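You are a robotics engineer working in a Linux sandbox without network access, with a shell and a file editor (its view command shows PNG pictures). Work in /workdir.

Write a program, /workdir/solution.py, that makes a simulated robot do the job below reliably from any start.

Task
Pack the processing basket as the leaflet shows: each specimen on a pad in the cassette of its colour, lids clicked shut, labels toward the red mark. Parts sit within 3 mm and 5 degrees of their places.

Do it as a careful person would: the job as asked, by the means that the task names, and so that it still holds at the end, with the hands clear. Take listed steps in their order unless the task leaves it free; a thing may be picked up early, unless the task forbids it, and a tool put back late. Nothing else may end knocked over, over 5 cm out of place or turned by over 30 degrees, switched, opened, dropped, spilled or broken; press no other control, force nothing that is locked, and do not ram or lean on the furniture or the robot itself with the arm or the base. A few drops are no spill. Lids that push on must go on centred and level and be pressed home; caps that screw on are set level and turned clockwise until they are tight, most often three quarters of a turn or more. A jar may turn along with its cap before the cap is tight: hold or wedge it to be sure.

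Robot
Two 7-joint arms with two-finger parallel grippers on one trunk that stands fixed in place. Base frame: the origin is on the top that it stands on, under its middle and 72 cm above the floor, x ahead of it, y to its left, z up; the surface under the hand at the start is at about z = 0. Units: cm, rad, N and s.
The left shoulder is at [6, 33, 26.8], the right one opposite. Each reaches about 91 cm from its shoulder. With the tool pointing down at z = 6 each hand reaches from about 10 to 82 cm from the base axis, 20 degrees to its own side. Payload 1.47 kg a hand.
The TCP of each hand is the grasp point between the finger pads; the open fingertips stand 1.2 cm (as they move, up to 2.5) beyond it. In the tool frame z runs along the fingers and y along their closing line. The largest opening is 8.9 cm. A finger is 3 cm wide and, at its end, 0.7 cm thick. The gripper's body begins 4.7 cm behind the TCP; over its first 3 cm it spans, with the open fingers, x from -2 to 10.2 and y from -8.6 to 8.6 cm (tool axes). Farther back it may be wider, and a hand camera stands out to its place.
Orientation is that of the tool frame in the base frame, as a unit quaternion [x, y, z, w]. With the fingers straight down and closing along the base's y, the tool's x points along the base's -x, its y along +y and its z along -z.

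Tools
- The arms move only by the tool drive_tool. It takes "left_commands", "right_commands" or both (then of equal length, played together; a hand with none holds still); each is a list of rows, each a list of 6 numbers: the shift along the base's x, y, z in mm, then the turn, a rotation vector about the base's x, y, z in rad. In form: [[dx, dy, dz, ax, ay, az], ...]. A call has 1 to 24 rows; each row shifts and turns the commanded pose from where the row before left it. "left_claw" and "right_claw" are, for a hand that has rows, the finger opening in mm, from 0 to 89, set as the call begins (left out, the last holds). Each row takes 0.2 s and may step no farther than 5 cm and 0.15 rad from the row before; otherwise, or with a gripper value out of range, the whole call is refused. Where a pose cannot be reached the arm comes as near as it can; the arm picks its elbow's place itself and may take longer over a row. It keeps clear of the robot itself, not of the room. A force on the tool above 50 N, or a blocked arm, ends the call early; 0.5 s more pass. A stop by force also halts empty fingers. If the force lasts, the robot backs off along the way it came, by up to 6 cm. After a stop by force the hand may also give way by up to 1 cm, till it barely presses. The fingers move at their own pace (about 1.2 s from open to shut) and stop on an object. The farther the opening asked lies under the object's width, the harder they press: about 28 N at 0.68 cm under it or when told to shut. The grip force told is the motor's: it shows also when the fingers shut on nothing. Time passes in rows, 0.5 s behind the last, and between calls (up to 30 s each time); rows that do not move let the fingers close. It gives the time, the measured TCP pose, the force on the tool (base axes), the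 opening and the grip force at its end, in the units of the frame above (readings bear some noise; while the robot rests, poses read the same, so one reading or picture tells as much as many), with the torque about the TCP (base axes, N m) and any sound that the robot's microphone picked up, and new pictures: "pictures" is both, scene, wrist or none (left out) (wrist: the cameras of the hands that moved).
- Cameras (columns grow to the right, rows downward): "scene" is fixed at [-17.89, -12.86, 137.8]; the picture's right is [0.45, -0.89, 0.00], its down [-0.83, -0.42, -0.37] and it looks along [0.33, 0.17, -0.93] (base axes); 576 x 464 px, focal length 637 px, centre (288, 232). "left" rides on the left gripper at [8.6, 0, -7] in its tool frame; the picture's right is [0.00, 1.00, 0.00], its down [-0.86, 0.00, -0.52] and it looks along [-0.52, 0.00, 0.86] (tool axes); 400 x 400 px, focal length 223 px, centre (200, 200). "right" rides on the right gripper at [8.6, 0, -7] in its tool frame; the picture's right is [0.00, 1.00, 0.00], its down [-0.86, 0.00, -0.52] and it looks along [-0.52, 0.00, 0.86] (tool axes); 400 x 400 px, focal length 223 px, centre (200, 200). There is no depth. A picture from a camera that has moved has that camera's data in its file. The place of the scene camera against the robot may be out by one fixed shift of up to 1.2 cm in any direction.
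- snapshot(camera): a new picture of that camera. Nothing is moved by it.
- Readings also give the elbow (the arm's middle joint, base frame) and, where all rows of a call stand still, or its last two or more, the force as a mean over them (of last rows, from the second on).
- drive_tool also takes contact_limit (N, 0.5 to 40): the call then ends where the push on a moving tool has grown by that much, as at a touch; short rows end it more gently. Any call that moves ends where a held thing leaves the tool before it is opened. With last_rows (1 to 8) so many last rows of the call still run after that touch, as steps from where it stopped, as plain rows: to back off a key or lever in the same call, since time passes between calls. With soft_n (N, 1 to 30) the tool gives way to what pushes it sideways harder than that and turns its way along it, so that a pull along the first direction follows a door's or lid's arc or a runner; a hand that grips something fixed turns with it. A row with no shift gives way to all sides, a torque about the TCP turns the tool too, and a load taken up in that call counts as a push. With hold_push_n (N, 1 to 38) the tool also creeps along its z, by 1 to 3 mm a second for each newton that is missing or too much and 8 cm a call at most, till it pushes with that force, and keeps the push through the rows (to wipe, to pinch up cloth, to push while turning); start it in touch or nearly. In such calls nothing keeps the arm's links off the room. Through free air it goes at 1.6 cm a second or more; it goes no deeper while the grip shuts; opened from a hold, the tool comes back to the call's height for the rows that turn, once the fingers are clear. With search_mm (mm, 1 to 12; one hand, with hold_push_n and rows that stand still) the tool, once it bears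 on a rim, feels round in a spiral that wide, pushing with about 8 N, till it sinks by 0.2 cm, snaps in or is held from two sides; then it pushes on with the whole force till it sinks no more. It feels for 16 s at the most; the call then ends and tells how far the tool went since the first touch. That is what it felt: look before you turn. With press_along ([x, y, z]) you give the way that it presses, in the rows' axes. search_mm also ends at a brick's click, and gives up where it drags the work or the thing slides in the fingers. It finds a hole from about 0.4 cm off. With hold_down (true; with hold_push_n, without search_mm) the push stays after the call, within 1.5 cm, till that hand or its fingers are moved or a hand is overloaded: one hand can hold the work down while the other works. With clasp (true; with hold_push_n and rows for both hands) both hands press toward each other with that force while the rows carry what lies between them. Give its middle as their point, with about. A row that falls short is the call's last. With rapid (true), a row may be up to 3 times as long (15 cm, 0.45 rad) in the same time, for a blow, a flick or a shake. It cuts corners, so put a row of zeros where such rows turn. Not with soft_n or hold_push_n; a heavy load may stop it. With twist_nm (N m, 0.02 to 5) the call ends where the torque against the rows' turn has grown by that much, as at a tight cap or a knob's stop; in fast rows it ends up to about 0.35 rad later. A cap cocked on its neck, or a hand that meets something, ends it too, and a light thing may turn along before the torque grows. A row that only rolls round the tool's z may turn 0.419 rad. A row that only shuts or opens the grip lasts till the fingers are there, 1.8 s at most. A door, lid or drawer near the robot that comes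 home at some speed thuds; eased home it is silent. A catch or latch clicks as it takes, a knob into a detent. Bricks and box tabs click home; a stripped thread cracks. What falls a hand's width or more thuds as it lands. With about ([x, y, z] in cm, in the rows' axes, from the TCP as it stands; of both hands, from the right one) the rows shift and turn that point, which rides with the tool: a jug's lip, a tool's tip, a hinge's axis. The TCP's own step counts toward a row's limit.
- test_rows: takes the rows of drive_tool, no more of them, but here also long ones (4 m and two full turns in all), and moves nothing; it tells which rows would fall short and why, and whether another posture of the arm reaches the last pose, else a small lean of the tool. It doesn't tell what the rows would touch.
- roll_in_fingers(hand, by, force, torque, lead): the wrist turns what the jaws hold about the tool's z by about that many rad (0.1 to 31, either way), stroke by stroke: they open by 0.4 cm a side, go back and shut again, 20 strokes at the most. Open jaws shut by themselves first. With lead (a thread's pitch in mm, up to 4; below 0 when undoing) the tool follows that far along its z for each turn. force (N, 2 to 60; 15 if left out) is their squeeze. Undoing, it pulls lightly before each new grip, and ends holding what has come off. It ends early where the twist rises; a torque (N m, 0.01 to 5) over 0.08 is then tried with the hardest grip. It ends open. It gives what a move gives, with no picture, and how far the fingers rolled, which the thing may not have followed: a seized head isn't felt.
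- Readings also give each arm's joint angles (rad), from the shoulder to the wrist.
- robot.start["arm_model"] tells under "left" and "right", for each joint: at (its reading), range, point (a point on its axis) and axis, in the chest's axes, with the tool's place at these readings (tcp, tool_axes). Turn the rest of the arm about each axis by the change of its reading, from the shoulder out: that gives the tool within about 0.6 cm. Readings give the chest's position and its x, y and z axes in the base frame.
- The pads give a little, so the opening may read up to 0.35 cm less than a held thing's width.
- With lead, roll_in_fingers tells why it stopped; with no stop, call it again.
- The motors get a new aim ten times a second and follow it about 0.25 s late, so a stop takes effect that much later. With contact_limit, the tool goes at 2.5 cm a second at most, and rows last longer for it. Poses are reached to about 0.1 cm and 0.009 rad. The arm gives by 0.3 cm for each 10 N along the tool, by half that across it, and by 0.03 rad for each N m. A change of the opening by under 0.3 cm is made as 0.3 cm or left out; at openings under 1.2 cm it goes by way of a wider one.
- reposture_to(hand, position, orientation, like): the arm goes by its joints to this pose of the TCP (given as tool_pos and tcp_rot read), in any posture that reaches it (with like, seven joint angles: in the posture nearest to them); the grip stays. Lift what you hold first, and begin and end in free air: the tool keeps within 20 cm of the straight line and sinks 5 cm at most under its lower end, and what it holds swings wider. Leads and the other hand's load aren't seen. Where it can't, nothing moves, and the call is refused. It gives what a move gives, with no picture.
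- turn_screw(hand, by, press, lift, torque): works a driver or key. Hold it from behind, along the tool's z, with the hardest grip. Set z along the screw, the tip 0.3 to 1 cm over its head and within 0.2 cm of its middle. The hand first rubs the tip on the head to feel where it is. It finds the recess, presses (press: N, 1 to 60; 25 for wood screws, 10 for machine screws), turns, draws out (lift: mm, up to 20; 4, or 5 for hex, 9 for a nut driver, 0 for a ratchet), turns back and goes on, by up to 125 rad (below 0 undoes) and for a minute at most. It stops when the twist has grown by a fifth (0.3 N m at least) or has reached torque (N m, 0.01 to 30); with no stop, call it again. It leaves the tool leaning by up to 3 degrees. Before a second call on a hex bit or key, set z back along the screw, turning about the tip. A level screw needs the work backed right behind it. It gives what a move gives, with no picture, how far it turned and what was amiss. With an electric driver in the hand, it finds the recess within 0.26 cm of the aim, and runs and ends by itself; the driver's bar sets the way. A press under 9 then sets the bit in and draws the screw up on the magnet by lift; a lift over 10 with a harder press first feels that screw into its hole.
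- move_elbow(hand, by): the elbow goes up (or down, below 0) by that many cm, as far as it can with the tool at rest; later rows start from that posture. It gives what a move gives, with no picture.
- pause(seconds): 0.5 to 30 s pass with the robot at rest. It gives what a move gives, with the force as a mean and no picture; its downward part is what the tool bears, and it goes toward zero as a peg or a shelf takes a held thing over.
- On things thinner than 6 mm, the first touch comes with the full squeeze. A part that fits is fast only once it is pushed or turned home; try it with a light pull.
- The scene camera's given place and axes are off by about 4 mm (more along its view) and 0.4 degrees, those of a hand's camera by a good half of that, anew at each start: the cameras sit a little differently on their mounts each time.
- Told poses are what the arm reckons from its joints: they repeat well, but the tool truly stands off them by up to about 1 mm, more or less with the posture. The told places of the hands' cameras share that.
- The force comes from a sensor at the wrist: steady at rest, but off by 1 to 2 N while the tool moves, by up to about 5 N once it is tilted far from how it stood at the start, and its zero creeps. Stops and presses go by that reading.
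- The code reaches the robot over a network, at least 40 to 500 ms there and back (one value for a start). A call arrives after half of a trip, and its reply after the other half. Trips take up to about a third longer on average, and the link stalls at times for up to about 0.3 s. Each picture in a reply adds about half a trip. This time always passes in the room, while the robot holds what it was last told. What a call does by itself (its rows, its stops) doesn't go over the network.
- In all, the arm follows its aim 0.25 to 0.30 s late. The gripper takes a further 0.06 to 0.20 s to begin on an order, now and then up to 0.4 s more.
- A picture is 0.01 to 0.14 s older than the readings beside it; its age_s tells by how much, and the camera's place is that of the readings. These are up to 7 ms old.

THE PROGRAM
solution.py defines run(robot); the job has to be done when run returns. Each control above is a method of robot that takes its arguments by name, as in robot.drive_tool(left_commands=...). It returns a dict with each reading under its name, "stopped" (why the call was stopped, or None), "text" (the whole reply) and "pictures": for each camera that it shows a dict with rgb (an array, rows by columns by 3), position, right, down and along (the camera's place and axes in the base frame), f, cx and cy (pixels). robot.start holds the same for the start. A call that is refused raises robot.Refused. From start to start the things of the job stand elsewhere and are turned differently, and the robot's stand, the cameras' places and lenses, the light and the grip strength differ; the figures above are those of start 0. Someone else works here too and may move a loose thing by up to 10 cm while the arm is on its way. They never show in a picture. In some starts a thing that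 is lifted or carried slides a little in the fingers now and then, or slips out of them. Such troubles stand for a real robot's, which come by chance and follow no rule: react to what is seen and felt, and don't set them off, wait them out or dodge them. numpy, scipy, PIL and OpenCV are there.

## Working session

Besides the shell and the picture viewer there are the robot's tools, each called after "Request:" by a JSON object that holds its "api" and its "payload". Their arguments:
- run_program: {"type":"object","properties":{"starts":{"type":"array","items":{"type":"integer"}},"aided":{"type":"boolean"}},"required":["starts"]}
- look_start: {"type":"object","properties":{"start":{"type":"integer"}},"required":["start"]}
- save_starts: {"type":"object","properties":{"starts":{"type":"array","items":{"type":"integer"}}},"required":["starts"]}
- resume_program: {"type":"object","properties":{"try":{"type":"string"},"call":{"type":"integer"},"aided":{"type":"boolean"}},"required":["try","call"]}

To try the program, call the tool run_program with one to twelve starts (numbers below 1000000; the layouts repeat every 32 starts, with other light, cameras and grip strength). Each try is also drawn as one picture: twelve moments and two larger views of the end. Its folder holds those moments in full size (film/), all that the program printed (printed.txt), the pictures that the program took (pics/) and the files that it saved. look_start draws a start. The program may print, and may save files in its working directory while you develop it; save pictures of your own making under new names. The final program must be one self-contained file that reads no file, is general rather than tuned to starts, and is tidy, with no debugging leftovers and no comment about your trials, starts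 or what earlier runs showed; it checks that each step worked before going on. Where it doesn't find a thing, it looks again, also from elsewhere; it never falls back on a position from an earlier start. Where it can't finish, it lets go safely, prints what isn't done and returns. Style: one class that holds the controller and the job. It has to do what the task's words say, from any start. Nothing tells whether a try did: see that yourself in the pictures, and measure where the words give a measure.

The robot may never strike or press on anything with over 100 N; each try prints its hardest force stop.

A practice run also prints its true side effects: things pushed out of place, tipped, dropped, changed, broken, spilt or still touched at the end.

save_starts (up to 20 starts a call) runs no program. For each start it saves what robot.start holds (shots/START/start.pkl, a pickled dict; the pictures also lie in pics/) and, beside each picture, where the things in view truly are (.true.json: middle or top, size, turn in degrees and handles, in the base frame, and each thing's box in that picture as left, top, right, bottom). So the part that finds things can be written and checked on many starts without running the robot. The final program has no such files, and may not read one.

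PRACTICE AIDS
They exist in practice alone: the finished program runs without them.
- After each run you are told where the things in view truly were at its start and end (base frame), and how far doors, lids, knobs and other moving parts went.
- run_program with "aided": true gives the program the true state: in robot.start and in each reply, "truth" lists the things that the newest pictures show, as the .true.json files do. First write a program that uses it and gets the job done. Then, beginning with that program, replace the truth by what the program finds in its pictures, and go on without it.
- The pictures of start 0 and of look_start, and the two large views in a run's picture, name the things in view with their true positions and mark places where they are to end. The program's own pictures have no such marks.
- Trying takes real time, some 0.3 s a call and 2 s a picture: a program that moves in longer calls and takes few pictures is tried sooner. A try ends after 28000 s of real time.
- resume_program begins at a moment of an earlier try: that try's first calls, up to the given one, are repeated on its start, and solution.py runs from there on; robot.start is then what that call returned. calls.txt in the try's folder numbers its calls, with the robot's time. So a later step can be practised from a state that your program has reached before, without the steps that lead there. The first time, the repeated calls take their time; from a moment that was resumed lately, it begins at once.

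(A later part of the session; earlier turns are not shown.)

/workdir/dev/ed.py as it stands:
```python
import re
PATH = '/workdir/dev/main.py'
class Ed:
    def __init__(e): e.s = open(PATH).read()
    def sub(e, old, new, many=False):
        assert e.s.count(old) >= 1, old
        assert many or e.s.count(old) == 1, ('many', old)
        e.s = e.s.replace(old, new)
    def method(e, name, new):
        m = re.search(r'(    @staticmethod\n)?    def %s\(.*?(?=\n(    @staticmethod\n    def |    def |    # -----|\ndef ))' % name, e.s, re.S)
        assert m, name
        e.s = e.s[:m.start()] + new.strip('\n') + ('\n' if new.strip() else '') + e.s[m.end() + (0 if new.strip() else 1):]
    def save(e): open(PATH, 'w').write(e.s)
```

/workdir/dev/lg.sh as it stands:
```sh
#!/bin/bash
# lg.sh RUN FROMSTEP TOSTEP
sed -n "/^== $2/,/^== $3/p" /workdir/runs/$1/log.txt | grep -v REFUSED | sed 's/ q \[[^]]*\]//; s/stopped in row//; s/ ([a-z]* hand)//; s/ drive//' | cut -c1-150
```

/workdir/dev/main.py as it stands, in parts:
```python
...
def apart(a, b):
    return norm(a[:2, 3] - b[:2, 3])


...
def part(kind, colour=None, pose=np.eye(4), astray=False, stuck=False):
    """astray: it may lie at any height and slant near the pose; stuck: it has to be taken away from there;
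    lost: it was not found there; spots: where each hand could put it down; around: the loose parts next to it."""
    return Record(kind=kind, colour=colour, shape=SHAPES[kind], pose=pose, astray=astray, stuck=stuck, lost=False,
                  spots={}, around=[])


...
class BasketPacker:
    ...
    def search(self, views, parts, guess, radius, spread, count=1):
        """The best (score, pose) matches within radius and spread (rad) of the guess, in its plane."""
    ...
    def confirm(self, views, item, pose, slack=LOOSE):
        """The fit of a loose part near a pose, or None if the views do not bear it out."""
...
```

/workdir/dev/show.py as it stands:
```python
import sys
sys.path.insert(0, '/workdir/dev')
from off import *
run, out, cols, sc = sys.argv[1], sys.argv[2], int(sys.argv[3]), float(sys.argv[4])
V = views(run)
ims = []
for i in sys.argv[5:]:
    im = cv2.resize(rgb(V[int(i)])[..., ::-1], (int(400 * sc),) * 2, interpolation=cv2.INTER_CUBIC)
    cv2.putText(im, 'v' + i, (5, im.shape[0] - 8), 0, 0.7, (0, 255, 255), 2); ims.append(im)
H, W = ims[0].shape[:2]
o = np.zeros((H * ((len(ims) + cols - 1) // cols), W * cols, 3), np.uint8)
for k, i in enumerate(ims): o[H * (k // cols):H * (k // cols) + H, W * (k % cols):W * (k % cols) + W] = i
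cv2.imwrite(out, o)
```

```bash
cd /workdir; grep "^\*" runs/032_start124/log.txt | cut -c1-140 | head -14; for r in 121 100 153 130 131 132 135 137 140 145 150; do echo "-- $r"; grep "^\*" runs/031_start$r/log.txt | grep -v -E "calls|spots|set aside|hover #|around" | cut -c3-135 | head -14; done
```

```text
*   v1 examine 3:pad [22.64 -7.42 12.30 y-0.0 t0.0] -> [23.18 -7.09 3.57 y-2.5 t0.0]  err [-0.02  0.01  0.07] yaw -0.5 tilt 0 8s
*   hover FAILED #5 3:pad [23.18 -7.09 3.57 y-2.5 t0.0] 0s
*   slide #5 3:pad [-1.23 -1.01 0.00 y0.0 t0.0] None
*   make_room #12 3:pad True
*   v3 examine 3:pad [24.45 -6.13 3.57 y-2.5 t0.0] -> [24.35 -6.13 3.53 y-2.5 t0.0]  err [0.05 0.07 0.03] yaw -0.5 tilt 0 10s
*   v4 spots 3:pad right 7 ['[41.37 -4.98 0.00 y-91.0 t0.0]'] 13s
* calls 85 refused 0 views 15 real 317
-- 121
  close_on failed #48 1:cassette (103/117)
  close_on failed #141 3:pad (88/88)
  lower 9:tier True 9 [0.02 0.   0.11]
-- 100
SETBACK #259 v54 8:lid the lid left the fingers
  v55 examine 8:lid [19.80 1.06 5.39 y-108.9 t0.2] -> [19.75 1.20 3.31 y-108.0 t0.0]  err [-0.05  0.    0.01] yaw -0.0 tilt 0 13s
  lower 9:tier True 9 [-0.06 -0.06  0.08]
  close_on failed #365 11:cassette (55/100)
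  lower 11:cassette True 9 [-0.03 -0.01  0.04]
-- 153
SETBACK #161 v33 4:pad the pad left the fingers
  v34 examine 4:pad [17.50 11.24 10.49 y-169.9 t0.2] -> [17.59 11.10 1.10 y-170.1 t0.0]  err [ 0.09 -0.    0.  ] yaw -0.1 tilt 0 11s
  lower 9:tier True 9 [0.07 0.03 0.15]
  v79 hold 10:cassette [-0.12 -0.03 0.40 y0.1 t3.5] err [0.02 0.01 0.05] yaw -0.7 tilt 0 (40/40)
  slide #548 14:specimen [0.07 0.15 0.00 y-0.0 t0.0] [0.03 0.23 0.08 0.   0.  ]
  v126 hold 18:cover [0.03 0.00 0.65 y0.0 t0.1] err [0.04 0.06 0.12] yaw -0.2 tilt 0 (123/123)
  v127 hold 18:cover [0.07 -0.04 0.60 y0.0 t0.2] err [ 0.05 -0.01  0.05] yaw -0.3 tilt 0 (123/123)
-- 130
  slide #193 5:specimen [0.15 0.10 0.00 y-0.0 t0.0] [ 0.13  0.03 -0.02  0.    0.  ]
  lower 9:tier True 9 [0.   0.02 0.12]
  refused #384 11:cassette False
  slide #525 14:specimen [0.10 0.14 0.00 y0.0 t0.0] [0.09 0.13 0.08 0.   0.  ]
-- 131
  refused #57 2:cassette False
  refused #83 2:cassette False
  close_on failed #97 2:cassette (51/100)
  close_on failed #109 2:cassette (69/90)
  lower 9:tier True 9 [0.05 0.06 0.13]
-- 132
  lower 9:tier True 9 [0.01 0.07 0.12]
  lower 10:cassette True 9 [ 0.03 -0.09  0.07]
-- 135
  refused #59 2:cassette False
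  refused #59 2:cassette False
  slide #240 6:specimen [-0.15 0.12 0.00 y-0.0 t0.0] [-0.16  0.1  -0.02  0.    0.  ]
  close_on failed #361 10:cassette (54/100)
  lower 18:cover True 13 [-0.12  0.02 -0.04]
-- 137
  refused #92 3:pad False
  v63 hold 9:tier [0.05 -0.03 0.45 y0.3 t0.1] err [ 0.   -0.03  0.11] yaw -0.6 tilt 0 (209/209)
  v64 hold 9:tier [0.06 -0.02 0.45 y0.2 t0.1] err [-0.01  0.05  0.07] yaw -0.1 tilt 1 (208/209)
  lower 9:tier True 10 [-0.05 -0.13  0.01]
  v87 examine 13:pad [30.58 -46.11 11.51 y-65.1 t1.1] -> [27.28 -46.51 1.50 y-88.1 t22.6]  err [ 0.    0.01 -0.02] yaw 1.9 tilt 22 25
  refused #498 13:pad False
  lower 18:cover True 10 [ 0.05 -0.14  0.05]
-- 140
  close_on failed #32 1:cassette (51/100)
SETBACK #113 v29 3:pad the pad left the fingers
  v30 examine 3:pad [22.67 -12.95 10.68 y0.4 t0.9] -> [19.50 -14.63 0.00 y-58.4 t0.0]  err [-0.   -0.03  0.  ] yaw -0.4 tilt 0 20s
SETBACK #470 v94 13:pad the pad left the fingers
  v95 examine 13:pad [27.83 -4.36 7.15 y8.2 t0.0] -> [27.89 -4.34 4.65 y-171.8 t0.0]  err [-0.01  0.06  0.05] yaw 0.2 tilt 0 26s
  v101 hold 14:specimen [0.11 -0.00 0.28 y0.1 t7.2] err [-0.05  0.25 -0.3 ] yaw -0.5 tilt 0 (17/21)
  slide #511 14:specimen [0.15 -0.10 0.00 y-0.0 t0.0] [ 0.22 -0.21  0.08  0.    0.  ]
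SETBACK #564 v112 16:lid the lid left the fingers
  v113 examine 16:lid [40.75 -43.97 10.99 y-56.2 t0.1] -> [41.33 -45.59 0.91 y-70.2 t4.6]  err [ 0.03 -0.01 -0.09] yaw -0.2 tilt 5 15
SETBACK #585 v117 16:lid the lid left the fingers
  v118 examine 16:lid [36.50 -23.04 11.97 y59.1 t2.5] -> [36.58 -20.56 0.53 y-143.7 t9.6]  err [-0.02 -0.01 -0.08] yaw 0.3 tilt 9 10s
-- 145
  v67 hold 10:cassette [-0.13 0.01 0.62 y-0.1 t4.0] err [ 0.12 -0.01  0.02] yaw 0.2 tilt 4 (50/50)
  refused #412 12:pad False
  refused #412 12:pad False
  refused #425 12:pad False
  lower 18:cover True 10 [-0.   -0.02  0.  ]
-- 150
  refused #91 3:pad False
SETBACK #202 v36 4:pad the pad left the fingers
  v37 examine 4:pad [39.89 -24.16 11.38 y-37.8 t0.3] -> [39.39 -23.46 0.55 y-36.3 t9.0]  err [-0.01 -0.03  0.05] yaw -0.3 tilt 9 9s
  slide #314 6:specimen [-0.17 0.03 0.00 y0.0 t0.0] [-0.12 -0.   -0.02  0.    0.  ]
  v86 hold 11:cassette [-0.13 -0.00 0.52 y-0.2 t4.3] err [0.03 0.02 0.09] yaw -0.3 tilt 2 (40/40)
SETBACK #717 v123 18:cover the cover left the fingers
  v124 examine 18:cover [35.94 12.48 11.46 y83.1 t0.1] -> [36.27 12.24 0.40 y-97.1 t0.0]  err [ 0.07 -0.06 -0.  ] yaw -0.1 tilt 0 11s
  v127 hold 18:cover [-0.07 -0.00 0.57 y-0.1 t0.1] err [ 0.02 -0.04  0.15] yaw 0.3 tilt 0 (123/123)
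  v128 hold 18:cover [-0.01 0.00 0.55 y-0.1 t0.2] err [-0.03 -0.03  0.09] yaw 0.5 tilt 0 (124/124)
```

```bash
cd /workdir; dev/lg.sh 031_start121 3:pad 4:pad | head -14; dev/lg.sh 031_start121 1:cas 2:cas | head -14; dev/lg.sh 031_start131 2:cas 3:pad | head -24;  dev/lg.sh 031_start137 13:pad 14:sp | grep -v -E "both|detect" | head -12
```

```text
== 3:pad teal #129 t=247.7 real=442
  v29 detect pad teal 30 ['[33.19 14.34 1.10 y-168.5 t0.0]', '[25.32 12.93 1.10 y-168.5 t0.0]', '[17.44 11.53 1.10 y-168.5 t0.0]', '[9.60 9.93 1.10 y-
  #132 left t 253.6 [25.63, -3.98, 28.0] F [0.3, 0.4, -0.2] w 5.39 0.0   
  hover #134 3:pad left (0, 0) cost 0.0 [33.19 14.34 13.00 y101.5 t0.0] [ 0.6 -0.3  0.   2.7  0.   0.8 -0.8] 7s
  v30 inspect 3:pad True [33.12 14.34 1.10 y-169.5 t0.0] err [-0.18  0.14  0.  ] yaw -0.5 tilt 0 (44/44)
  v31 both [33.08 14.32 1.06 y-169.5 t0.6] err [-0.22  0.12 -0.04] yaw -0.5 tilt 0 (88/88)
  #140 left t 265.1 [33.14, 14.32, 3.64] F [0.3, 0.4, -0.2] w 3.88 0.0   1: the held thing left the tool 
  #141 left t 266.2 [33.15, 14.32, 3.65] F [0.3, 0.5, -0.1] w 5.39 0.0   
*   close_on failed #141 3:pad (88/88)
  hover #144 3:pad left (0, 0) cost 0.0 [33.08 14.32 13.00 y100.5 t0.0] [ 0.6 -0.3  0.   2.7  0.   0.8 -0.8] 6s
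  v32 inspect 3:pad True [32.56 14.25 1.10 y-166.9 t0.0] err [-0.14  0.15  0.  ] yaw 0.1 tilt 0 (44/44)
  v33 both [32.54 14.23 1.06 y-166.7 t0.3] err [-0.16  0.13 -0.04] yaw 0.3 tilt 0 (88/88)
  #151 left t 280.3 [32.6, 14.21, 3.53] F [0.0, 0.7, 2.4] w 4.41 16.4   
  v34 hold 3:pad [0.05 0.02 -0.06 y-0.1 t0.3] err [-0.16  0.05 -0.01] yaw -0.5 tilt 0 (28/28)
== 1:cassette yellow #32 t=60.4 real=100
  v12 detect cassette yellow 30 ['[88.13 16.93 0.40 y-168.5 t0.0]']
*   v13 spots 1:cassette left 8 ['[55.64 29.02 0.00 y-33.5 t0.0]'] 17s
  #37 left t 81.8 [46.11, 20.56, 24.02] F [0.1, 0.3, -0.2] w 8.19 0.1   
*   hover #40 1:cassette left (1, 1) cost 7.3 [77.98 14.86 16.00 y-168.5 t34.4] [ 0.4  0.7 -0.1  1.5 -0.4  0.5  0.8] 34s
  v14 inspect 1:cassette True [88.92 17.14 0.40 y-167.0 t0.0] err [-0.18  0.04 -0.05] yaw -0.0 tilt 0 (23/57)
  v15 both [88.95 17.22 0.21 y-166.6 t0.3] err [-0.15  0.12 -0.24] yaw 0.4 tilt 0 (103/117)
  #47 left t 100.1 [87.81, 16.89, 3.32] F [0.1, 0.1, 4.3] w 7.07 16.5   
  #48 left t 102.0 [87.78, 16.86, 3.3] F [0.6, 0.3, -0.2] w 8.22 0.0   
*   close_on failed #48 1:cassette (103/117)
*   hover #51 1:cassette left (1, 0) cost 6.9 [74.56 13.81 17.00 y-166.6 t45.8] [ 0.6  0.6 -0.3  1.7 -0.9  0.3  1.4] 24s
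  v16 inspect 1:cassette True [88.94 17.30 0.40 y-167.2 t0.0] err [-0.26 -0.   -0.05] yaw -0.2 tilt 0 (18/54)
  v17 both [89.07 17.35 0.15 y-166.9 t0.4] err [-0.14  0.05 -0.3 ] yaw 0.1 tilt 0 (114/114)
  #59 left t 129.9 [89.04, 17.33, 2.48] F [0.5, 0.2, 2.5] w 7.53 26.9   
== 2:cassette green #50 t=81.8 real=143
  v16 detect cassette green 30 ['[19.01 33.37 0.40 y-83.2 t0.0]']
*   refused #57 2:cassette False
  hover #68 2:cassette left (0, 0) cost 0.0 [19.01 33.37 13.00 y-173.2 t0.0] [ 0.6 -0.6 -0.4  2.8  2.8 -0.9 -2.5] 37s
  v17 inspect 2:cassette True [18.48 33.25 0.40 y-81.6 t0.0] err [-0.02 -0.05 -0.05] yaw 0.4 tilt 0 (21/50)
  #76 left t 123.6 [46.15, 45.44, 24.02] F [-0.4, -0.4, 0.2] w 8.88 0.2   
*   v18 spots 2:cassette left 4 ['[40.56 23.71 0.00 y6.8 t0.0]'] 20s
  #78 left t 125.4 [46.15, 45.44, 24.01] F [-0.3, -0.3, 0.2] w 5.88 0.0   
*   refused #83 2:cassette False
*   hover #94 2:cassette left (0, 0) cost 3.6 [20.06 33.48 14.00 y-171.6 t11.5] [ 0.9 -0.4 -0.8  2.7  2.9 -1.  -2.6] 59s
  v19 inspect 2:cassette True [18.45 33.23 0.40 y-81.6 t0.0] err [-0.05 -0.07 -0.05] yaw 0.4 tilt 0 (32/50)
  v20 both [17.96 33.13 -0.31 y-81.7 t3.6] err [-0.41 -3.13 -0.76] yaw 0.3 tilt 0 (51/100)
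*   close_on failed #97 2:cassette (51/100)
*   hover #100 2:cassette left (0, -1) cost 4.0 [20.13 33.48 13.00 y-171.6 t0.0] [ 0.7 -0.6 -0.5  2.8  2.8 -0.9 -2.5] 5s
  v21 inspect 2:cassette True [18.59 35.08 0.40 y-82.0 t0.0] err [ 0.19 -1.22 -0.05] yaw -0.0 tilt 0 (24/50)
  v22 both [18.57 35.08 0.54 y-81.9 t0.5] err [ 0.17 -1.22  0.09] yaw 0.1 tilt 0 (69/90)
  #105 left t 165.4 [20.3, 35.3, 3.44] F [0.0, -0.1, 0.9] w 5.88 0.4   10: TOUCH 
  #106 left t 166.5 [20.3, 35.26, 3.44] F [-0.3, 0.5, 0.8] w 5.91 0.1   1: TOUCH 
  #108 left t 168.8 [20.28, 35.24, 3.57] F [-0.3, -0.1, -0.1] w 4.47 0.0   
  #109 left t 170.1 [20.29, 35.24, 3.57] F [-0.4, -0.2, -0.1] w 5.88 0.0   
*   close_on failed #109 2:cassette (69/90)
*   hover #112 2:cassette left (0, 1) cost 5.0 [20.24 35.31 14.75 y-171.9 t20.1] [ 1.2 -0.4 -1.1  2.6  2.9 -1.1 -2.7] 4s
  v23 inspect 2:cassette True [18.42 36.52 0.40 y-80.4 t0.0] err [ 0.02  0.02 -0.05] yaw -0.4 tilt 0 (50/50)
  v24 both [18.42 36.52 0.54 y-80.4 t0.4] err [0.03 0.01 0.09] yaw -0.4 tilt 0 (90/90)
== 13:pad teal #456 t=842.1 real=1588
  #462 right t 861.0 [35.27, -63.13, 24.0] F [0.2, 0.1, 1.5] w 8.88 0.0   
*   v83 spots 13:pad right 8 ['[42.06 -39.50 0.00 y-12.0 t0.0]'] 31s
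  #464 right t 863.5 [35.26, -63.13, 23.99] F [0.3, -0.1, 1.4] w 5.4 0.1   
*   hover #471 13:pad right (0, -1) cost 4.0 [17.43 -40.83 13.00 y169.3 t0.0] [-1.3 -0.6  0.4  2.8 -2.8 -0.9  2.2] 54s
  v84 inspect 13:pad True [15.68 -40.52 1.10 y-102.0 t0.0] err [-0.02 -0.02  0.  ] yaw 0.0 tilt 0 (44/44)
  #478 right t 888.0 [17.39, -40.86, 3.56] F [0.2, 0.1, 1.5] w 4.4 16.7   
  #483 repos right t 896.7 [32.18, -45.34, 13.94] F [0.0, 0.7, 1.2] w 3.95 0.1  stopped: the held thing left the tool 
*   set aside #484 13:pad [30.58 -46.11 11.51 y-65.1 t1.1] ASTRAY
*   around [('lid', '[31.43 -43.81 1.09 y-102.1 t0.1]'), ('lid', '[29.76 -51.64 1.07 y-102.1 t0.2]'), ('specimen', '[21.63 -49.95 0.93 y-102.1 t0.1]')
*   v87 examine 13:pad [30.58 -46.11 11.51 y-65.1 t1.1] -> [27.28 -46.51 1.50 y-88.1 t22.6]  err [ 0.    0.01 -0.02] yaw 1.9 tilt 22 25s
  #494 right t 920.9 [35.28, -63.13, 23.95] F [0.4, 0.1, 1.3] w 8.88 0.0   
```

```bash
cd /workdir/dev; cat > e22.py <<'EOF'
from ed import Ed
e=Ed()
e.sub('''        return self.confirm(views, item, self.search(views, [part(item.kind, item.colour)], item.pose, 2, 0.15)[0][1])
''','''        _, pose = self.search(views, [part(item.kind, item.colour)], item.pose, 2, 0.15)[0]
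        return self.confirm(views, item, pose) if apart(pose, item.pose) < 1.8 else None
''')
e.save()
EOF
python3 e22.py; python3 lint.py; cd ..; cat dev/main.py dev/debug.py > solution.py; rm -rf runs/00* runs/01[0-6]*
```

```text
never called __init__
unknown attrs set()
unused top []
long lines [829, 1257] lines 1476
```

Request:
{"api": "run_program", "payload": {"starts": [128,129,133,134,136,138,139,141,142,143,144,146], "aided": true}}

```text
start 128: the program ran to its end; ended at 1421 s after 789 calls; force stops 0; side effects: none; picture: runs/033_start128/film.png
truly, at the start (base frame, cm): processing basket middle [27.5, 13.2, 3.9], turned -102.0 degrees; upper tier middle [43.1, 37.8, 1.7], turned -91.0 degrees; large cassette middle [32.9, 52.4, 1.3], turned -91.0 degrees; biopsy pad middle [20.7, -3.9, 1.3], turned -91.0 degrees; inked specimen middle [28.2, -20.0, 1.3], turned -91.0 degrees; large cassette middle [22.3, 33.1, 1.3], turned -91.0 degrees; biopsy pad middle [20.5, -11.9, 1.3], turned -91.0 degrees; inked specimen middle [28.5, -4.0, 1.3], turned -91.0 degrees; large cassette middle [24.4, 53.0, 1.3], turned -168.0 degrees; biopsy pad middle [20.4, -19.9, 1.3], turned -91.0 degrees; inked specimen middle [28.1, -28.0, 1.3], turned -91.0 degrees; large cassette middle [22.5, 42.6, 1.3], turned -91.0 degrees; biopsy pad middle [20.3, -27.9, 1.3], turned -91.0 degrees; inked specimen middle [28.3, -12.0, 1.3], turned -91.0 degrees; basket cover middle [32.8, 37.9, 1.8], turned -91.0 degrees; cassette lid middle [36.8, -4.1, 1.4], turned -91.0 degrees
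truly, at the end (base frame, cm): processing basket middle [27.5, 13.2, 3.9], turned -102.0 degrees; upper tier middle [27.6, 13.2, 5.2], turned -102.0 degrees; basket cover middle [27.6, 13.2, 7.9], turned -103.0 degrees; cassette tray middle [32.8, 42.4, 0.5], turned -91.0 degrees; towel middle [14.1, -59.3, 0.1], its own corners [[-6.1, -43.1, 0.1], [-6.9, -73.2, 0.2], [33.4, -74.7, 0.1], [34.2, -44.6, 0.1]], 100% lying open; specimen tray middle [28.8, -16.0, 0.6], turned -91.0 degrees
The basket is packed.
['4:pad left the fingers', '16:lid left the fingers', '17:lid left the fingers']
worst true: [('4:pad', [-0.05, 0.01, 0.03, 1.0, 180.0]), ('15:specimen', [0.09, -0.17, 0.08, -0.0, 0.0])]
calls 789 refused 0 views 136 real 2988

start 129: the program ran to its end; ended at 296 s after 182 calls; force stops 0; side effects: none; picture: runs/033_start129/film.png
truly, at the start (base frame, cm): processing basket middle [23.9, 2.1, 3.9], turned -30.0 degrees; upper tier middle [43.6, 28.7, 1.7], turned -84.0 degrees; large cassette middle [31.6, 42.0, 1.3], turned -84.0 degrees; biopsy pad middle [26.7, -15.4, 1.3], turned -84.0 degrees; inked specimen middle [36.3, -30.5, 1.3], turned -84.0 degrees; large cassette middle [23.6, 21.5, 1.3], turned -84.0 degrees; biopsy pad middle [27.6, -23.4, 1.3], turned -84.0 degrees; inked specimen middle [34.5, -14.6, 1.3], turned -84.0 degrees; large cassette middle [21.5, 40.3, 1.3], turned -84.0 degrees; biopsy pad middle [28.5, -31.3, 1.3], turned -84.0 degrees; inked specimen middle [37.2, -38.4, 1.3], turned -84.0 degrees; large cassette middle [22.5, 30.9, 1.3], turned -84.0 degrees; biopsy pad middle [29.4, -39.3, 1.3], turned -84.0 degrees; inked specimen middle [35.4, -22.5, 1.3], turned -84.0 degrees; basket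 cover middle [33.4, 27.6, 1.8], turned -84.0 degrees; cassette lid middle [42.7, -13.6, 1.4], turned -84.0 degrees
truly, at the end (base frame, cm): processing basket middle [23.9, 2.1, 3.9], turned -30.0 degrees; upper tier middle [43.6, 28.7, 1.7], turned -84.0 degrees; large cassette middle [31.6, 42.0, 1.3], turned -84.0 degrees; biopsy pad middle [26.7, -15.4, 1.3], turned -84.0 degrees; inked specimen middle [36.3, -30.5, 1.3], turned -84.0 degrees; large cassette middle [23.6, 21.5, 1.3], turned -84.0 degrees; biopsy pad middle [27.6, -23.4, 1.3], turned -84.0 degrees; inked specimen middle [34.5, -14.6, 1.3], turned -84.0 degrees; large cassette middle [21.5, 40.3, 1.3], turned -84.0 degrees; biopsy pad middle [28.5, -31.3, 1.3], turned -84.0 degrees; inked specimen middle [37.2, -38.4, 1.3], turned -84.0 degrees; large cassette middle [22.5, 30.9, 1.3], turned -84.0 degrees; biopsy pad middle [29.4, -39.3, 1.3], turned -84.0 degrees; inked specimen middle [35.4, -22.5, 1.3], turned -84.0 degrees; basket cover middle [33.4, 27.6, 1.8], turned -84.0 degrees; cassette lid middle [42.7, -13.6, 1.4], turned -84.0 degrees
Stopped, as the basket was not found. Not packed: yellow cassette, green cassette, teal pad, teal pad, yellow specimen, green specimen, lid, lid, tier, blue cassette, orange cassette, teal pad, teal pad, blue specimen, orange specimen, lid, lid, cover
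calls 182 refused 0 views 83 real 547

start 133: the program ran to its end; ended at 1053 s after 638 calls; force stops 0; side effects: none; picture: runs/033_start133/film.png
truly, at the start (base frame, cm): processing basket middle [28.6, 10.7, 3.9], turned -106.0 degrees; upper tier middle [40.5, 35.1, 1.7], turned -88.0 degrees; large cassette middle [29.5, 49.1, 1.3], turned -88.0 degrees; biopsy pad middle [22.4, -7.5, 1.3], turned -86.0 degrees; inked specimen middle [31.2, -23.0, 1.3], turned -86.0 degrees; large cassette middle [20.0, 29.2, 1.3], turned -88.0 degrees; biopsy pad middle [22.9, -15.5, 1.3], turned -86.0 degrees; inked specimen middle [30.1, -7.0, 1.3], turned -86.0 degrees; large cassette middle [19.3, 48.2, 1.3], turned -88.0 degrees; biopsy pad middle [23.4, -23.5, 1.3], turned -86.0 degrees; inked specimen middle [31.7, -31.0, 1.3], turned -86.0 degrees; large cassette middle [19.7, 38.7, 1.3], turned -88.0 degrees; biopsy pad middle [23.9, -31.5, 1.3], turned -86.0 degrees; inked specimen middle [30.7, -15.0, 1.3], turned -86.0 degrees; basket cover middle [30.2, 34.6, 1.8], turned -88.0 degrees; cassette lid middle [38.4, -6.5, 1.4], turned -86.0 degrees
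truly, at the end (base frame, cm): processing basket middle [28.6, 10.7, 3.9], turned -106.0 degrees; upper tier middle [28.7, 10.8, 5.2], turned -106.0 degrees; basket cover middle [28.7, 10.7, 7.9], turned -106.0 degrees; cassette tray middle [29.9, 39.1, 0.5], turned -88.0 degrees; towel middle [20.3, -63.3, 0.1], its own corners [[-1.1, -48.8, 0.1], [0.5, -78.9, 0.2], [40.8, -77.1, 0.1], [39.1, -47.0, 0.1]], 100% lying open; specimen tray middle [31.4, -19.0, 0.6], turned -86.0 degrees
The basket is packed.
worst true: [('9:tier', [-0.12, 0.07, -0.1, 0.0, 0.0]), ('13:pad', [-0.14, 0.07, 0.03, 0.0, 0.0])]
calls 637 refused 1 views 114 real 2218

start 134: the program ran to its end; ended at 1094 s after 662 calls; force stops 0; side effects: none; picture: runs/033_start134/film.png
truly, at the start (base frame, cm): processing basket middle [32.3, -2.3, 3.9], turned -156.0 degrees; upper tier middle [47.2, 20.1, 1.7], turned -96.0 degrees; large cassette middle [41.7, 35.5, 1.3], turned 164.0 degrees; biopsy pad middle [21.3, -19.5, 1.3], turned -96.0 degrees; inked specimen middle [27.4, -36.2, 1.3], turned -96.0 degrees; large cassette middle [25.0, 16.4, 1.3], turned 83.0 degrees; biopsy pad middle [20.5, -27.4, 1.3], turned -96.0 degrees; inked specimen middle [29.1, -20.3, 1.3], turned -96.0 degrees; large cassette middle [28.1, 36.1, 1.3], turned -96.0 degrees; inked specimen middle [26.6, -44.2, 1.3], turned -96.0 degrees; large cassette middle [27.1, 26.7, 1.3], turned -96.0 degrees; inked specimen middle [28.3, -28.2, 1.3], turned -96.0 degrees; basket cover middle [37.0, 21.1, 1.8], turned -96.0 degrees; cassette lid middle [37.3, -21.1, 1.4], turned -96.0 degrees; cassette lid middle [36.5, -29.1, 1.4], turned -96.0 degrees; cassette lid middle [35.7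, -37.1, 1.4], turned -96.0 degrees
truly, at the end (base frame, cm): processing basket middle [28.3, 1.4, 3.9], turned -155.0 degrees; upper tier middle [28.3, 1.4, 5.2], turned -155.0 degrees; basket cover middle [28.4, 1.3, 7.9], turned -155.0 degrees; specimen tray middle [28.4, -32.3, 0.6], turned -96.0 degrees; cassette tray middle [37.3, 25.6, 0.5], turned -96.0 degrees
The basket is packed.
worst true: [('18:cover', [-0.05, 0.13, -0.1, 0.0, 0.0]), ('8:lid', [0.0, -0.14, 0.1, 0.0, 0.0])]
calls 659 refused 3 views 117 real 2301

start 136: the program ran to its end; ended at 1164 s after 647 calls; force stops 0; side effects: none; picture: runs/033_start136/film.png
truly, at the start (base frame, cm): processing basket middle [32.6, 2.0, 3.9], turned 142.0 degrees; upper tier middle [44.6, 24.9, 1.7], turned -91.0 degrees; large cassette middle [34.4, 39.5, 1.3], turned -91.0 degrees; biopsy pad middle [23.2, -17.0, 1.3], turned -91.0 degrees; inked specimen middle [30.7, -33.1, 1.3], turned -91.0 degrees; large cassette middle [23.8, 20.1, 1.3], turned -91.0 degrees; biopsy pad middle [23.0, -25.0, 1.3], turned -91.0 degrees; inked specimen middle [31.0, -17.1, 1.3], turned -91.0 degrees; biopsy pad middle [22.9, -33.0, 1.3], turned -91.0 degrees; inked specimen middle [30.6, -41.1, 1.3], turned -91.0 degrees; large cassette middle [24.9, 28.6, 1.3], turned -180.0 degrees; biopsy pad middle [22.8, -41.0, 1.3], turned -91.0 degrees; inked specimen middle [30.8, -25.1, 1.3], turned -91.0 degrees; basket cover middle [34.3, 25.0, 1.8], turned -91.0 degrees; cassette lid middle [39.3, -17.3, 1.4], turned -91.0 degrees; cassette lid middle [39.1, -25.3, 1.4], turned -91.0 degrees
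truly, at the end (base frame, cm): processing basket middle [23.2, 1.8, 3.9], turned 136.0 degrees; upper tier middle [23.2, 1.9, 5.2], turned 136.0 degrees; basket cover middle [23.1, 1.8, 7.9], turned 137.0 degrees; cassette tray middle [34.2, 29.5, 0.5], turned -91.0 degrees; specimen tray middle [31.3, -29.1, 0.6], turned -91.0 degrees; towel middle [16.8, -72.4, 0.1], its own corners [[-3.5, -56.3, 0.1], [-4.2, -86.5, 0.2], [36.1, -87.9, 0.1], [36.8, -57.8, 0.1]], 100% lying open
The basket is packed.
['16:lid left the fingers']
worst true: [('17:lid', [0.01, -0.16, 0.2, 1.0, 0.0]), ('14:specimen', [0.01, -0.15, 0.08, 0.0, 0.0])]
calls 647 refused 0 views 118 real 2398

start 138: the program ran to its end; ended at 884 s after 632 calls; force stops 0; side effects: none; picture: runs/033_start138/film.png
truly, at the start (base frame, cm): processing basket middle [29.3, 0.5, 3.9], turned 133.0 degrees; upper tier middle [43.6, 23.3, 1.7], turned -91.0 degrees; large cassette middle [33.4, 38.0, 1.3], turned -91.0 degrees; biopsy pad middle [21.2, -18.1, 1.3], turned -90.0 degrees; inked specimen middle [29.0, -34.1, 1.3], turned -90.0 degrees; large cassette middle [22.9, 18.7, 1.3], turned -91.0 degrees; biopsy pad middle [21.2, -26.1, 1.3], turned -90.0 degrees; inked specimen middle [29.0, -18.1, 1.3], turned -90.0 degrees; large cassette middle [23.1, 37.7, 1.3], turned -91.0 degrees; biopsy pad middle [21.2, -34.1, 1.3], turned -90.0 degrees; inked specimen middle [28.9, -42.1, 1.3], turned -90.0 degrees; large cassette middle [23.0, 28.2, 1.3], turned -91.0 degrees; biopsy pad middle [21.1, -42.1, 1.3], turned -90.0 degrees; inked specimen middle [29.0, -26.1, 1.3], turned -90.0 degrees; basket cover middle [33.3, 23.5, 1.8], turned -91.0 degrees; cassette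 lid middle [37.3, -18.1, 1.4], turned -90.0 degrees
truly, at the end (base frame, cm): processing basket middle [29.3, 0.5, 3.9], turned 133.0 degrees; upper tier middle [29.3, 0.5, 5.2], turned -47.0 degrees; basket cover middle [29.3, 0.5, 7.9], turned -47.0 degrees; specimen tray middle [29.5, -30.1, 0.6], turned -90.0 degrees; cassette tray middle [33.3, 28.0, 0.5], turned -91.0 degrees; towel middle [14.8, -73.7, 0.1], its own corners [[-5.4, -57.6, 0.1], [-6.1, -87.7, 0.2], [34.2, -89.2, 0.1], [34.9, -59.1, 0.1]], 100% lying open
The basket is packed.
worst true: [('15:specimen', [-0.17, 0.19, 0.08, 0.0, 0.0]), ('11:cassette', [-0.14, 0.14, 0.05, 0.0, 0.0])]
calls 631 refused 1 views 115 real 1889

start 139: the program ran to its end; ended at 1142 s after 629 calls; force stops 0; side effects: none; picture: runs/033_start139/film.png
truly, at the start (base frame, cm): processing basket middle [21.8, 6.6, 3.9], turned 76.0 degrees; upper tier middle [45.6, 30.5, 1.7], turned -92.0 degrees; large cassette middle [35.8, 45.4, 1.3], turned -92.0 degrees; biopsy pad middle [21.7, -10.9, 1.3], turned -92.0 degrees; inked specimen middle [28.9, -27.1, 1.3], turned -92.0 degrees; large cassette middle [25.1, 24.7, 1.3], turned -96.0 degrees; biopsy pad middle [21.4, -18.9, 1.3], turned -92.0 degrees; inked specimen middle [29.5, -11.1, 1.3], turned -92.0 degrees; large cassette middle [25.5, 45.3, 1.3], turned -92.0 degrees; biopsy pad middle [21.1, -26.8, 1.3], turned -92.0 degrees; inked specimen middle [28.6, -35.1, 1.3], turned -92.0 degrees; large cassette middle [25.1, 35.8, 1.3], turned -92.0 degrees; biopsy pad middle [20.8, -34.8, 1.3], turned -92.0 degrees; inked specimen middle [29.2, -19.1, 1.3], turned -92.0 degrees; basket cover middle [35.3, 30.9,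 1.8], turned -92.0 degrees; cassette lid middle [37.8, -11.4, 1.4], turned -92.0 degrees
truly, at the end (base frame, cm): processing basket middle [21.8, 6.6, 3.9], turned 76.0 degrees; upper tier middle [21.9, 6.6, 5.2], turned -104.0 degrees; basket cover middle [21.8, 6.6, 7.9], turned -104.0 degrees; cassette tray middle [35.4, 35.4, 0.5], turned -92.0 degrees; specimen tray middle [29.5, -23.2, 0.6], turned -92.0 degrees; towel middle [14.4, -65.9, 0.1], its own corners [[-5.4, -49.2, 0.1], [-6.9, -79.3, 0.2], [33.3, -81.8, 0.1], [34.8, -51.7, 0.1]], 100% lying open
The basket is packed.
['9:tier left the fingers']
worst true: [('9:tier', [0.1, 0.02, -0.1, 0.0, 0.0]), ('10:cassette', [-0.12, -0.02, 0.05, 0.0, 0.0])]
calls 629 refused 0 views 116 real 2423

start 141: the program ran to its end; ended at 943 s after 600 calls; force stops 0; side effects: none; picture: runs/033_start141/film.png
truly, at the start (base frame, cm): processing basket middle [28.5, 6.8, 3.9], turned 177.0 degrees; upper tier middle [41.4, 30.0, 1.7], turned -79.0 degrees; large cassette middle [28.4, 42.3, 1.3], turned -79.0 degrees; biopsy pad middle [25.6, -14.3, 1.3], turned -83.0 degrees; inked specimen middle [35.4, -29.2, 1.3], turned -83.0 degrees; large cassette middle [21.6, 22.6, 1.3], turned -96.0 degrees; biopsy pad middle [26.7, -22.2, 1.3], turned -83.0 degrees; inked specimen middle [33.3, -13.3, 1.3], turned -83.0 degrees; large cassette middle [18.4, 39.9, 1.3], turned -79.0 degrees; biopsy pad middle [27.7, -30.2, 1.3], turned -83.0 degrees; inked specimen middle [36.5, -37.1, 1.3], turned -83.0 degrees; large cassette middle [20.2, 30.5, 1.3], turned -79.0 degrees; biopsy pad middle [28.7, -38.1, 1.3], turned -83.0 degrees; inked specimen middle [34.4, -21.2, 1.3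], turned -83.0 degrees; basket cover middle [31.2, 28.1, 1.8], turned -79.0 degrees; cassette lid middle [41.6, -12.2, 1.4], turned -83.0 degrees
truly, at the end (base frame, cm): processing basket middle [28.5, 6.8, 3.9], turned 177.0 degrees; upper tier middle [28.5, 6.9, 5.2], turned 177.0 degrees; basket cover middle [28.5, 6.8, 7.9], turned 177.0 degrees; cassette tray middle [30.3, 32.5, 0.5], turned -79.0 degrees; specimen tray middle [35.4, -25.1, 0.6], turned -83.0 degrees; towel middle [27.2, -70.1, 0.1], its own corners [[4.9, -57.0, 0.1], [8.5, -86.9, 0.2], [48.6, -82.6, 0.1], [44.9, -52.7, 0.1]], 100% lying open
The basket is packed.
worst true: [('17:lid', [-0.02, -0.14, 0.2, 0.0, 0.0]), ('13:pad', [-0.12, -0.14, 0.03, 0.0, 0.0])]
calls 600 refused 0 views 113 real 2018

start 142: the program ran to its end; ended at 981 s after 602 calls; force stops 0; side effects: none; picture: runs/033_start142/film.png
truly, at the start (base frame, cm): processing basket middle [33.7, 3.0, 3.9], turned 24.0 degrees; upper tier middle [50.2, 26.8, 1.7], turned -98.0 degrees; large cassette middle [41.8, 42.6, 1.3], turned -98.0 degrees; biopsy pad middle [24.3, -11.9, 1.3], turned -100.0 degrees; inked specimen middle [29.1, -29.0, 1.3], turned -100.0 degrees; large cassette middle [29.0, 24.7, 1.3], turned -98.0 degrees; biopsy pad middle [22.9, -19.8, 1.3], turned -100.0 degrees; inked specimen middle [32.0, -13.3, 1.3], turned -100.0 degrees; large cassette middle [31.6, 43.5, 1.3], turned -98.0 degrees; biopsy pad middle [21.4, -27.6, 1.3], turned -100.0 degrees; inked specimen middle [27.6, -36.9, 1.3], turned -100.0 degrees; large cassette middle [30.3, 34.1, 1.3], turned -98.0 degrees; biopsy pad middle [20.0, -35.5, 1.3], turned -100.0 degrees; inked specimen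 middle [30.5, -21.2, 1.3], turned -100.0 degrees; basket cover middle [40.0, 28.2, 1.8], turned -98.0 degrees; cassette lid middle [40.2, -14.8, 1.4], turned -100.0 degrees
truly, at the end (base frame, cm): processing basket middle [33.7, 3.0, 3.9], turned 24.0 degrees; upper tier middle [33.7, 3.0, 5.2], turned -156.0 degrees; basket cover middle [33.7, 3.0, 7.9], turned -157.0 degrees; cassette tray middle [40.5, 32.7, 0.5], turned -98.0 degrees; specimen tray middle [30.3, -25.2, 0.6], turned -100.0 degrees; towel middle [10.0, -66.1, 0.1], its own corners [[-8.2, -47.6, 0.1], [-12.5, -77.5, 0.2], [27.3, -83.7, 0.1], [31.7, -53.9, 0.1]], 100% lying open
The basket is packed.
worst true: [('9:tier', [0.05, -0.13, -0.1, 0.0, 0.0]), ('15:specimen', [0.08, -0.1, 0.08, 0.0, 0.0])]
calls 602 refused 0 views 116 real 2062

start 143: the program ran to its end; ended at 984 s after 620 calls; force stops 0; side effects: none; picture: runs/033_start143/film.png
truly, at the start (base frame, cm): processing basket middle [26.6, 10.2, 3.9], turned -137.0 degrees; upper tier middle [44.4, 34.1, 1.7], turned -91.0 degrees; large cassette middle [34.4, 48.9, 1.3], turned -91.0 degrees; biopsy pad middle [22.9, -8.7, 1.3], turned -95.0 degrees; inked specimen middle [29.4, -25.3, 1.3], turned -95.0 degrees; large cassette middle [23.6, 29.7, 1.3], turned -91.0 degrees; biopsy pad middle [22.2, -16.7, 1.3], turned -95.0 degrees; inked specimen middle [30.7, -9.4, 1.3], turned -95.0 degrees; large cassette middle [24.1, 48.7, 1.3], turned -91.0 degrees; biopsy pad middle [21.6, -24.7, 1.3], turned -95.0 degrees; inked specimen middle [28.7, -33.3, 1.3], turned -95.0 degrees; large cassette middle [23.8, 39.2, 1.3], turned -91.0 degrees; inked specimen middle [30.0, -17.4, 1.3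], turned -95.0 degrees; basket cover middle [34.1, 34.4, 1.8], turned -91.0 degrees; cassette lid middle [38.9, -10.1, 1.4], turned -95.0 degrees; cassette lid middle [38.3, -18.0, 1.4], turned -95.0 degrees
truly, at the end (base frame, cm): processing basket middle [26.6, 10.2, 3.9], turned -137.0 degrees; upper tier middle [26.6, 10.3, 5.2], turned -137.0 degrees; basket cover middle [26.5, 10.2, 7.9], turned -137.0 degrees; cassette tray middle [34.1, 38.9, 0.5], turned -91.0 degrees; specimen tray middle [30.2, -21.4, 0.6], turned -95.0 degrees; towel middle [14.2, -64.4, 0.1], its own corners [[-5.7, -47.9, 0.1], [-7.0, -78.0, 0.2], [33.3, -80.2, 0.1], [34.5, -50.1, 0.1]], 100% lying open
The basket is packed.
worst true: [('6:specimen', [-0.16, -0.09, -0.02, 0.0, 0.0]), ('14:specimen', [-0.1, 0.12, 0.08, 0.0, 0.0])]
calls 620 refused 0 views 112 real 2096

start 144: the program ran to its end; ended at 1112 s after 676 calls; force stops 0; side effects: none; picture: runs/033_start144/film.png
truly, at the start (base frame, cm): processing basket middle [28.0, 2.1, 3.9], turned 154.0 degrees; upper tier middle [42.0, 27.9, 1.7], turned -84.0 degrees; large cassette middle [30.1, 41.2, 1.3], turned -84.0 degrees; biopsy pad middle [23.2, -14.9, 1.3], turned -84.0 degrees; inked specimen middle [32.5, -30.0, 1.3], turned -84.0 degrees; large cassette middle [21.9, 20.7, 1.3], turned -84.0 degrees; biopsy pad middle [24.0, -22.8, 1.3], turned -84.0 degrees; inked specimen middle [31.0, -14.1, 1.3], turned -84.0 degrees; large cassette middle [19.9, 39.6, 1.3], turned -84.0 degrees; biopsy pad middle [24.7, -30.8, 1.3], turned -84.0 degrees; inked specimen middle [33.3, -38.0, 1.3], turned -84.0 degrees; large cassette middle [20.9, 30.2, 1.3], turned -84.0 degrees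; biopsy pad middle [25.5, -38.8, 1.3], turned -84.0 degrees; inked specimen middle [31.7, -22.1, 1.3], turned -84.0 degrees; basket cover middle [31.7, 26.8, 1.8], turned -84.0 degrees; cassette lid middle [39.2, -13.3, 1.4], turned -84.0 degrees
truly, at the end (base frame, cm): processing basket middle [28.0, 2.1, 3.9], turned 154.0 degrees; upper tier middle [28.0, 2.2, 5.2], turned 154.0 degrees; basket cover middle [27.9, 2.1, 7.9], turned 155.0 degrees; cassette tray middle [31.1, 31.3, 0.5], turned -84.0 degrees; specimen tray middle [32.6, -26.0, 0.6], turned -84.0 degrees; towel middle [22.0, -70.8, 0.1], its own corners [[0.5, -56.5, 0.1], [2.3, -86.5, 0.2], [42.5, -84.6, 0.1], [40.7, -54.5, 0.1]], 100% lying open
The basket is packed.
worst true: [('17:lid', [0.02, -0.2, 0.2, 0.0, 0.0]), ('14:specimen', [-0.05, -0.12, 0.08, 0.0, 0.0])]
calls 674 refused 2 views 120 real 2311

start 146: the program ran to its end; ended at 1111 s after 638 calls; force stops 0; side effects: none; picture: runs/033_start146/film.png
truly, at the start (base frame, cm): processing basket middle [22.1, 1.2, 3.9], turned 171.0 degrees; upper tier middle [41.8, 29.8, 1.7], turned -87.0 degrees; large cassette middle [30.6, 43.7, 1.3], turned -87.0 degrees; biopsy pad middle [22.7, -14.9, 1.3], turned -87.0 degrees; inked specimen middle [31.2, -30.5, 1.3], turned -87.0 degrees; large cassette middle [21.4, 23.6, 1.3], turned -87.0 degrees; biopsy pad middle [23.0, -22.9, 1.3], turned -87.0 degrees; inked specimen middle [30.5, -14.5, 1.3], turned -87.0 degrees; large cassette middle [20.3, 42.6, 1.3], turned -87.0 degrees; biopsy pad middle [23.4, -30.8, 1.3], turned -87.0 degrees; inked specimen middle [31.6, -38.5, 1.3], turned -87.0 degrees; large cassette middle [20.9, 33.1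, 1.3], turned -87.0 degrees; inked specimen middle [30.8, -22.5, 1.3], turned -87.0 degrees; basket cover middle [31.5, 29.2, 1.8], turned -87.0 degrees; cassette lid middle [38.8, -14.1, 1.4], turned -87.0 degrees; cassette lid middle [39.1, -22.1, 1.4], turned -87.0 degrees
truly, at the end (base frame, cm): processing basket middle [22.1, 1.2, 3.9], turned 171.0 degrees; upper tier middle [22.1, 1.3, 5.2], turned -9.0 degrees; basket cover middle [22.1, 1.2, 7.9], turned -9.0 degrees; cassette tray middle [31.1, 33.7, 0.5], turned -87.0 degrees; specimen tray middle [31.5, -26.5, 0.6], turned -87.0 degrees; towel middle [19.6, -70.6, 0.1], its own corners [[-1.6, -55.7, 0.1], [-0.5, -85.8, 0.2], [39.8, -84.8, 0.1], [38.7, -54.7, 0.1]], 100% lying open
The basket is packed.
worst true: [('9:tier', [0.11, -0.08, -0.1, 0.0, 0.0]), ('10:cassette', [0.07, -0.13, 0.05, 1.0, 0.0])]
calls 638 refused 0 views 113 real 2321
```

```bash
cd /workdir; grep -v REFUSED runs/033_start129/log.txt | cut -c1-140 | head -22; python3 dev/show.py 033_start129 /tmp/a.png 4 1.1 2 3 4 5 6 7 8 9
```

```text
  v0 detect pad teal 60 ['[26.53 -15.62 1.10 y-84.0 t0.0]', '[29.04 -39.48 1.10 y-84.0 t0.0]', '[27.37 -23.57 1.10 y-84.0 t0.0]', '[28.20 -3
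  v0 detect cassette yellow 60 ['[31.36 41.80 0.40 y-84.0 t0.0]']
  v0 detect cassette blue 60 ['[21.08 40.12 0.40 y-84.0 t0.0]']
  v0 detect cassette orange 60 ['[22.26 30.79 0.40 y-84.0 t0.0]']
  v1 detect basket None 30 ['[24.04 2.14 -0.02 y-29.8 t0.2]', '[43.82 28.46 -0.63 y-83.6 t0.2]']
  v2 basket True [15.03 7.01 -0.64 y-29.5 t0.4] err [-8.86  4.94 -0.69] yaw 0.5 tilt 0 (94/132)
  v3 basket True [14.95 7.06 -0.49 y-29.5 t0.3] err [-8.96  4.94 -0.54] yaw 0.5 tilt 0 (90/123)
  v4 basket False [14.95 7.06 -0.49 y-29.5 t0.3] err [-8.96  4.94 -0.54] yaw 0.5 tilt 0 (65/208)
  v5 basket False [14.95 7.06 -0.49 y-29.5 t0.3] err [-8.96  4.94 -0.54] yaw 0.5 tilt 0 (71/207)
  v6 basket False [14.95 7.06 -0.49 y-29.5 t0.3] err [-8.96  4.94 -0.54] yaw 0.5 tilt 0 (73/207)
  v7 basket False [14.95 7.06 -0.49 y-29.5 t0.3] err [-8.96  4.94 -0.54] yaw 0.5 tilt 0 (75/207)
  v8 detect basket None 30 ['[24.12 1.99 0.06 y-29.8 t0.2]', '[43.79 28.41 -0.77 y-83.7 t0.1]']
  v9 basket True [15.06 6.99 -0.61 y-29.6 t0.4] err [-8.84  4.92 -0.66] yaw 0.4 tilt 0 (95/132)
  v10 basket True [14.82 7.07 -0.66 y-29.6 t0.4] err [-9.1   4.95 -0.71] yaw 0.4 tilt 0 (91/121)
  v11 basket True [13.95 7.32 -0.71 y-29.7 t1.0] err [-9.91  5.16 -0.76] yaw 0.3 tilt 0 (102/145)
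  v12 basket False [13.95 7.32 -0.71 y-29.7 t1.0] err [-9.91  5.16 -0.76] yaw 0.3 tilt 0 (60/208)
  mount right False [0. 0. 0.] [0. 0. 0.] [13.95 7.32 -0.71 y-29.7 t1.0] err [-9.91  5.16 -0.76] yaw 0.3 tilt 0
  v13 basket False [13.95 7.32 -0.71 y-29.7 t1.0] err [-9.91  5.16 -0.76] yaw 0.3 tilt 0 (76/206)
  v14 basket False [13.95 7.32 -0.71 y-29.7 t1.0] err [-9.91  5.16 -0.76] yaw 0.3 tilt 0 (78/206)
  v15 basket False [13.95 7.32 -0.71 y-29.7 t1.0] err [-9.91  5.16 -0.76] yaw 0.3 tilt 0 (76/206)
  v16 detect basket None 30 ['[24.12 2.30 0.14 y-29.5 t0.3]', '[43.76 28.81 -0.87 y-83.6 t0.2]']
  v17 basket True [15.05 7.04 -0.64 y-29.6 t0.3] err [-8.85  4.96 -0.69] yaw 0.4 tilt 0 (95/132)
```

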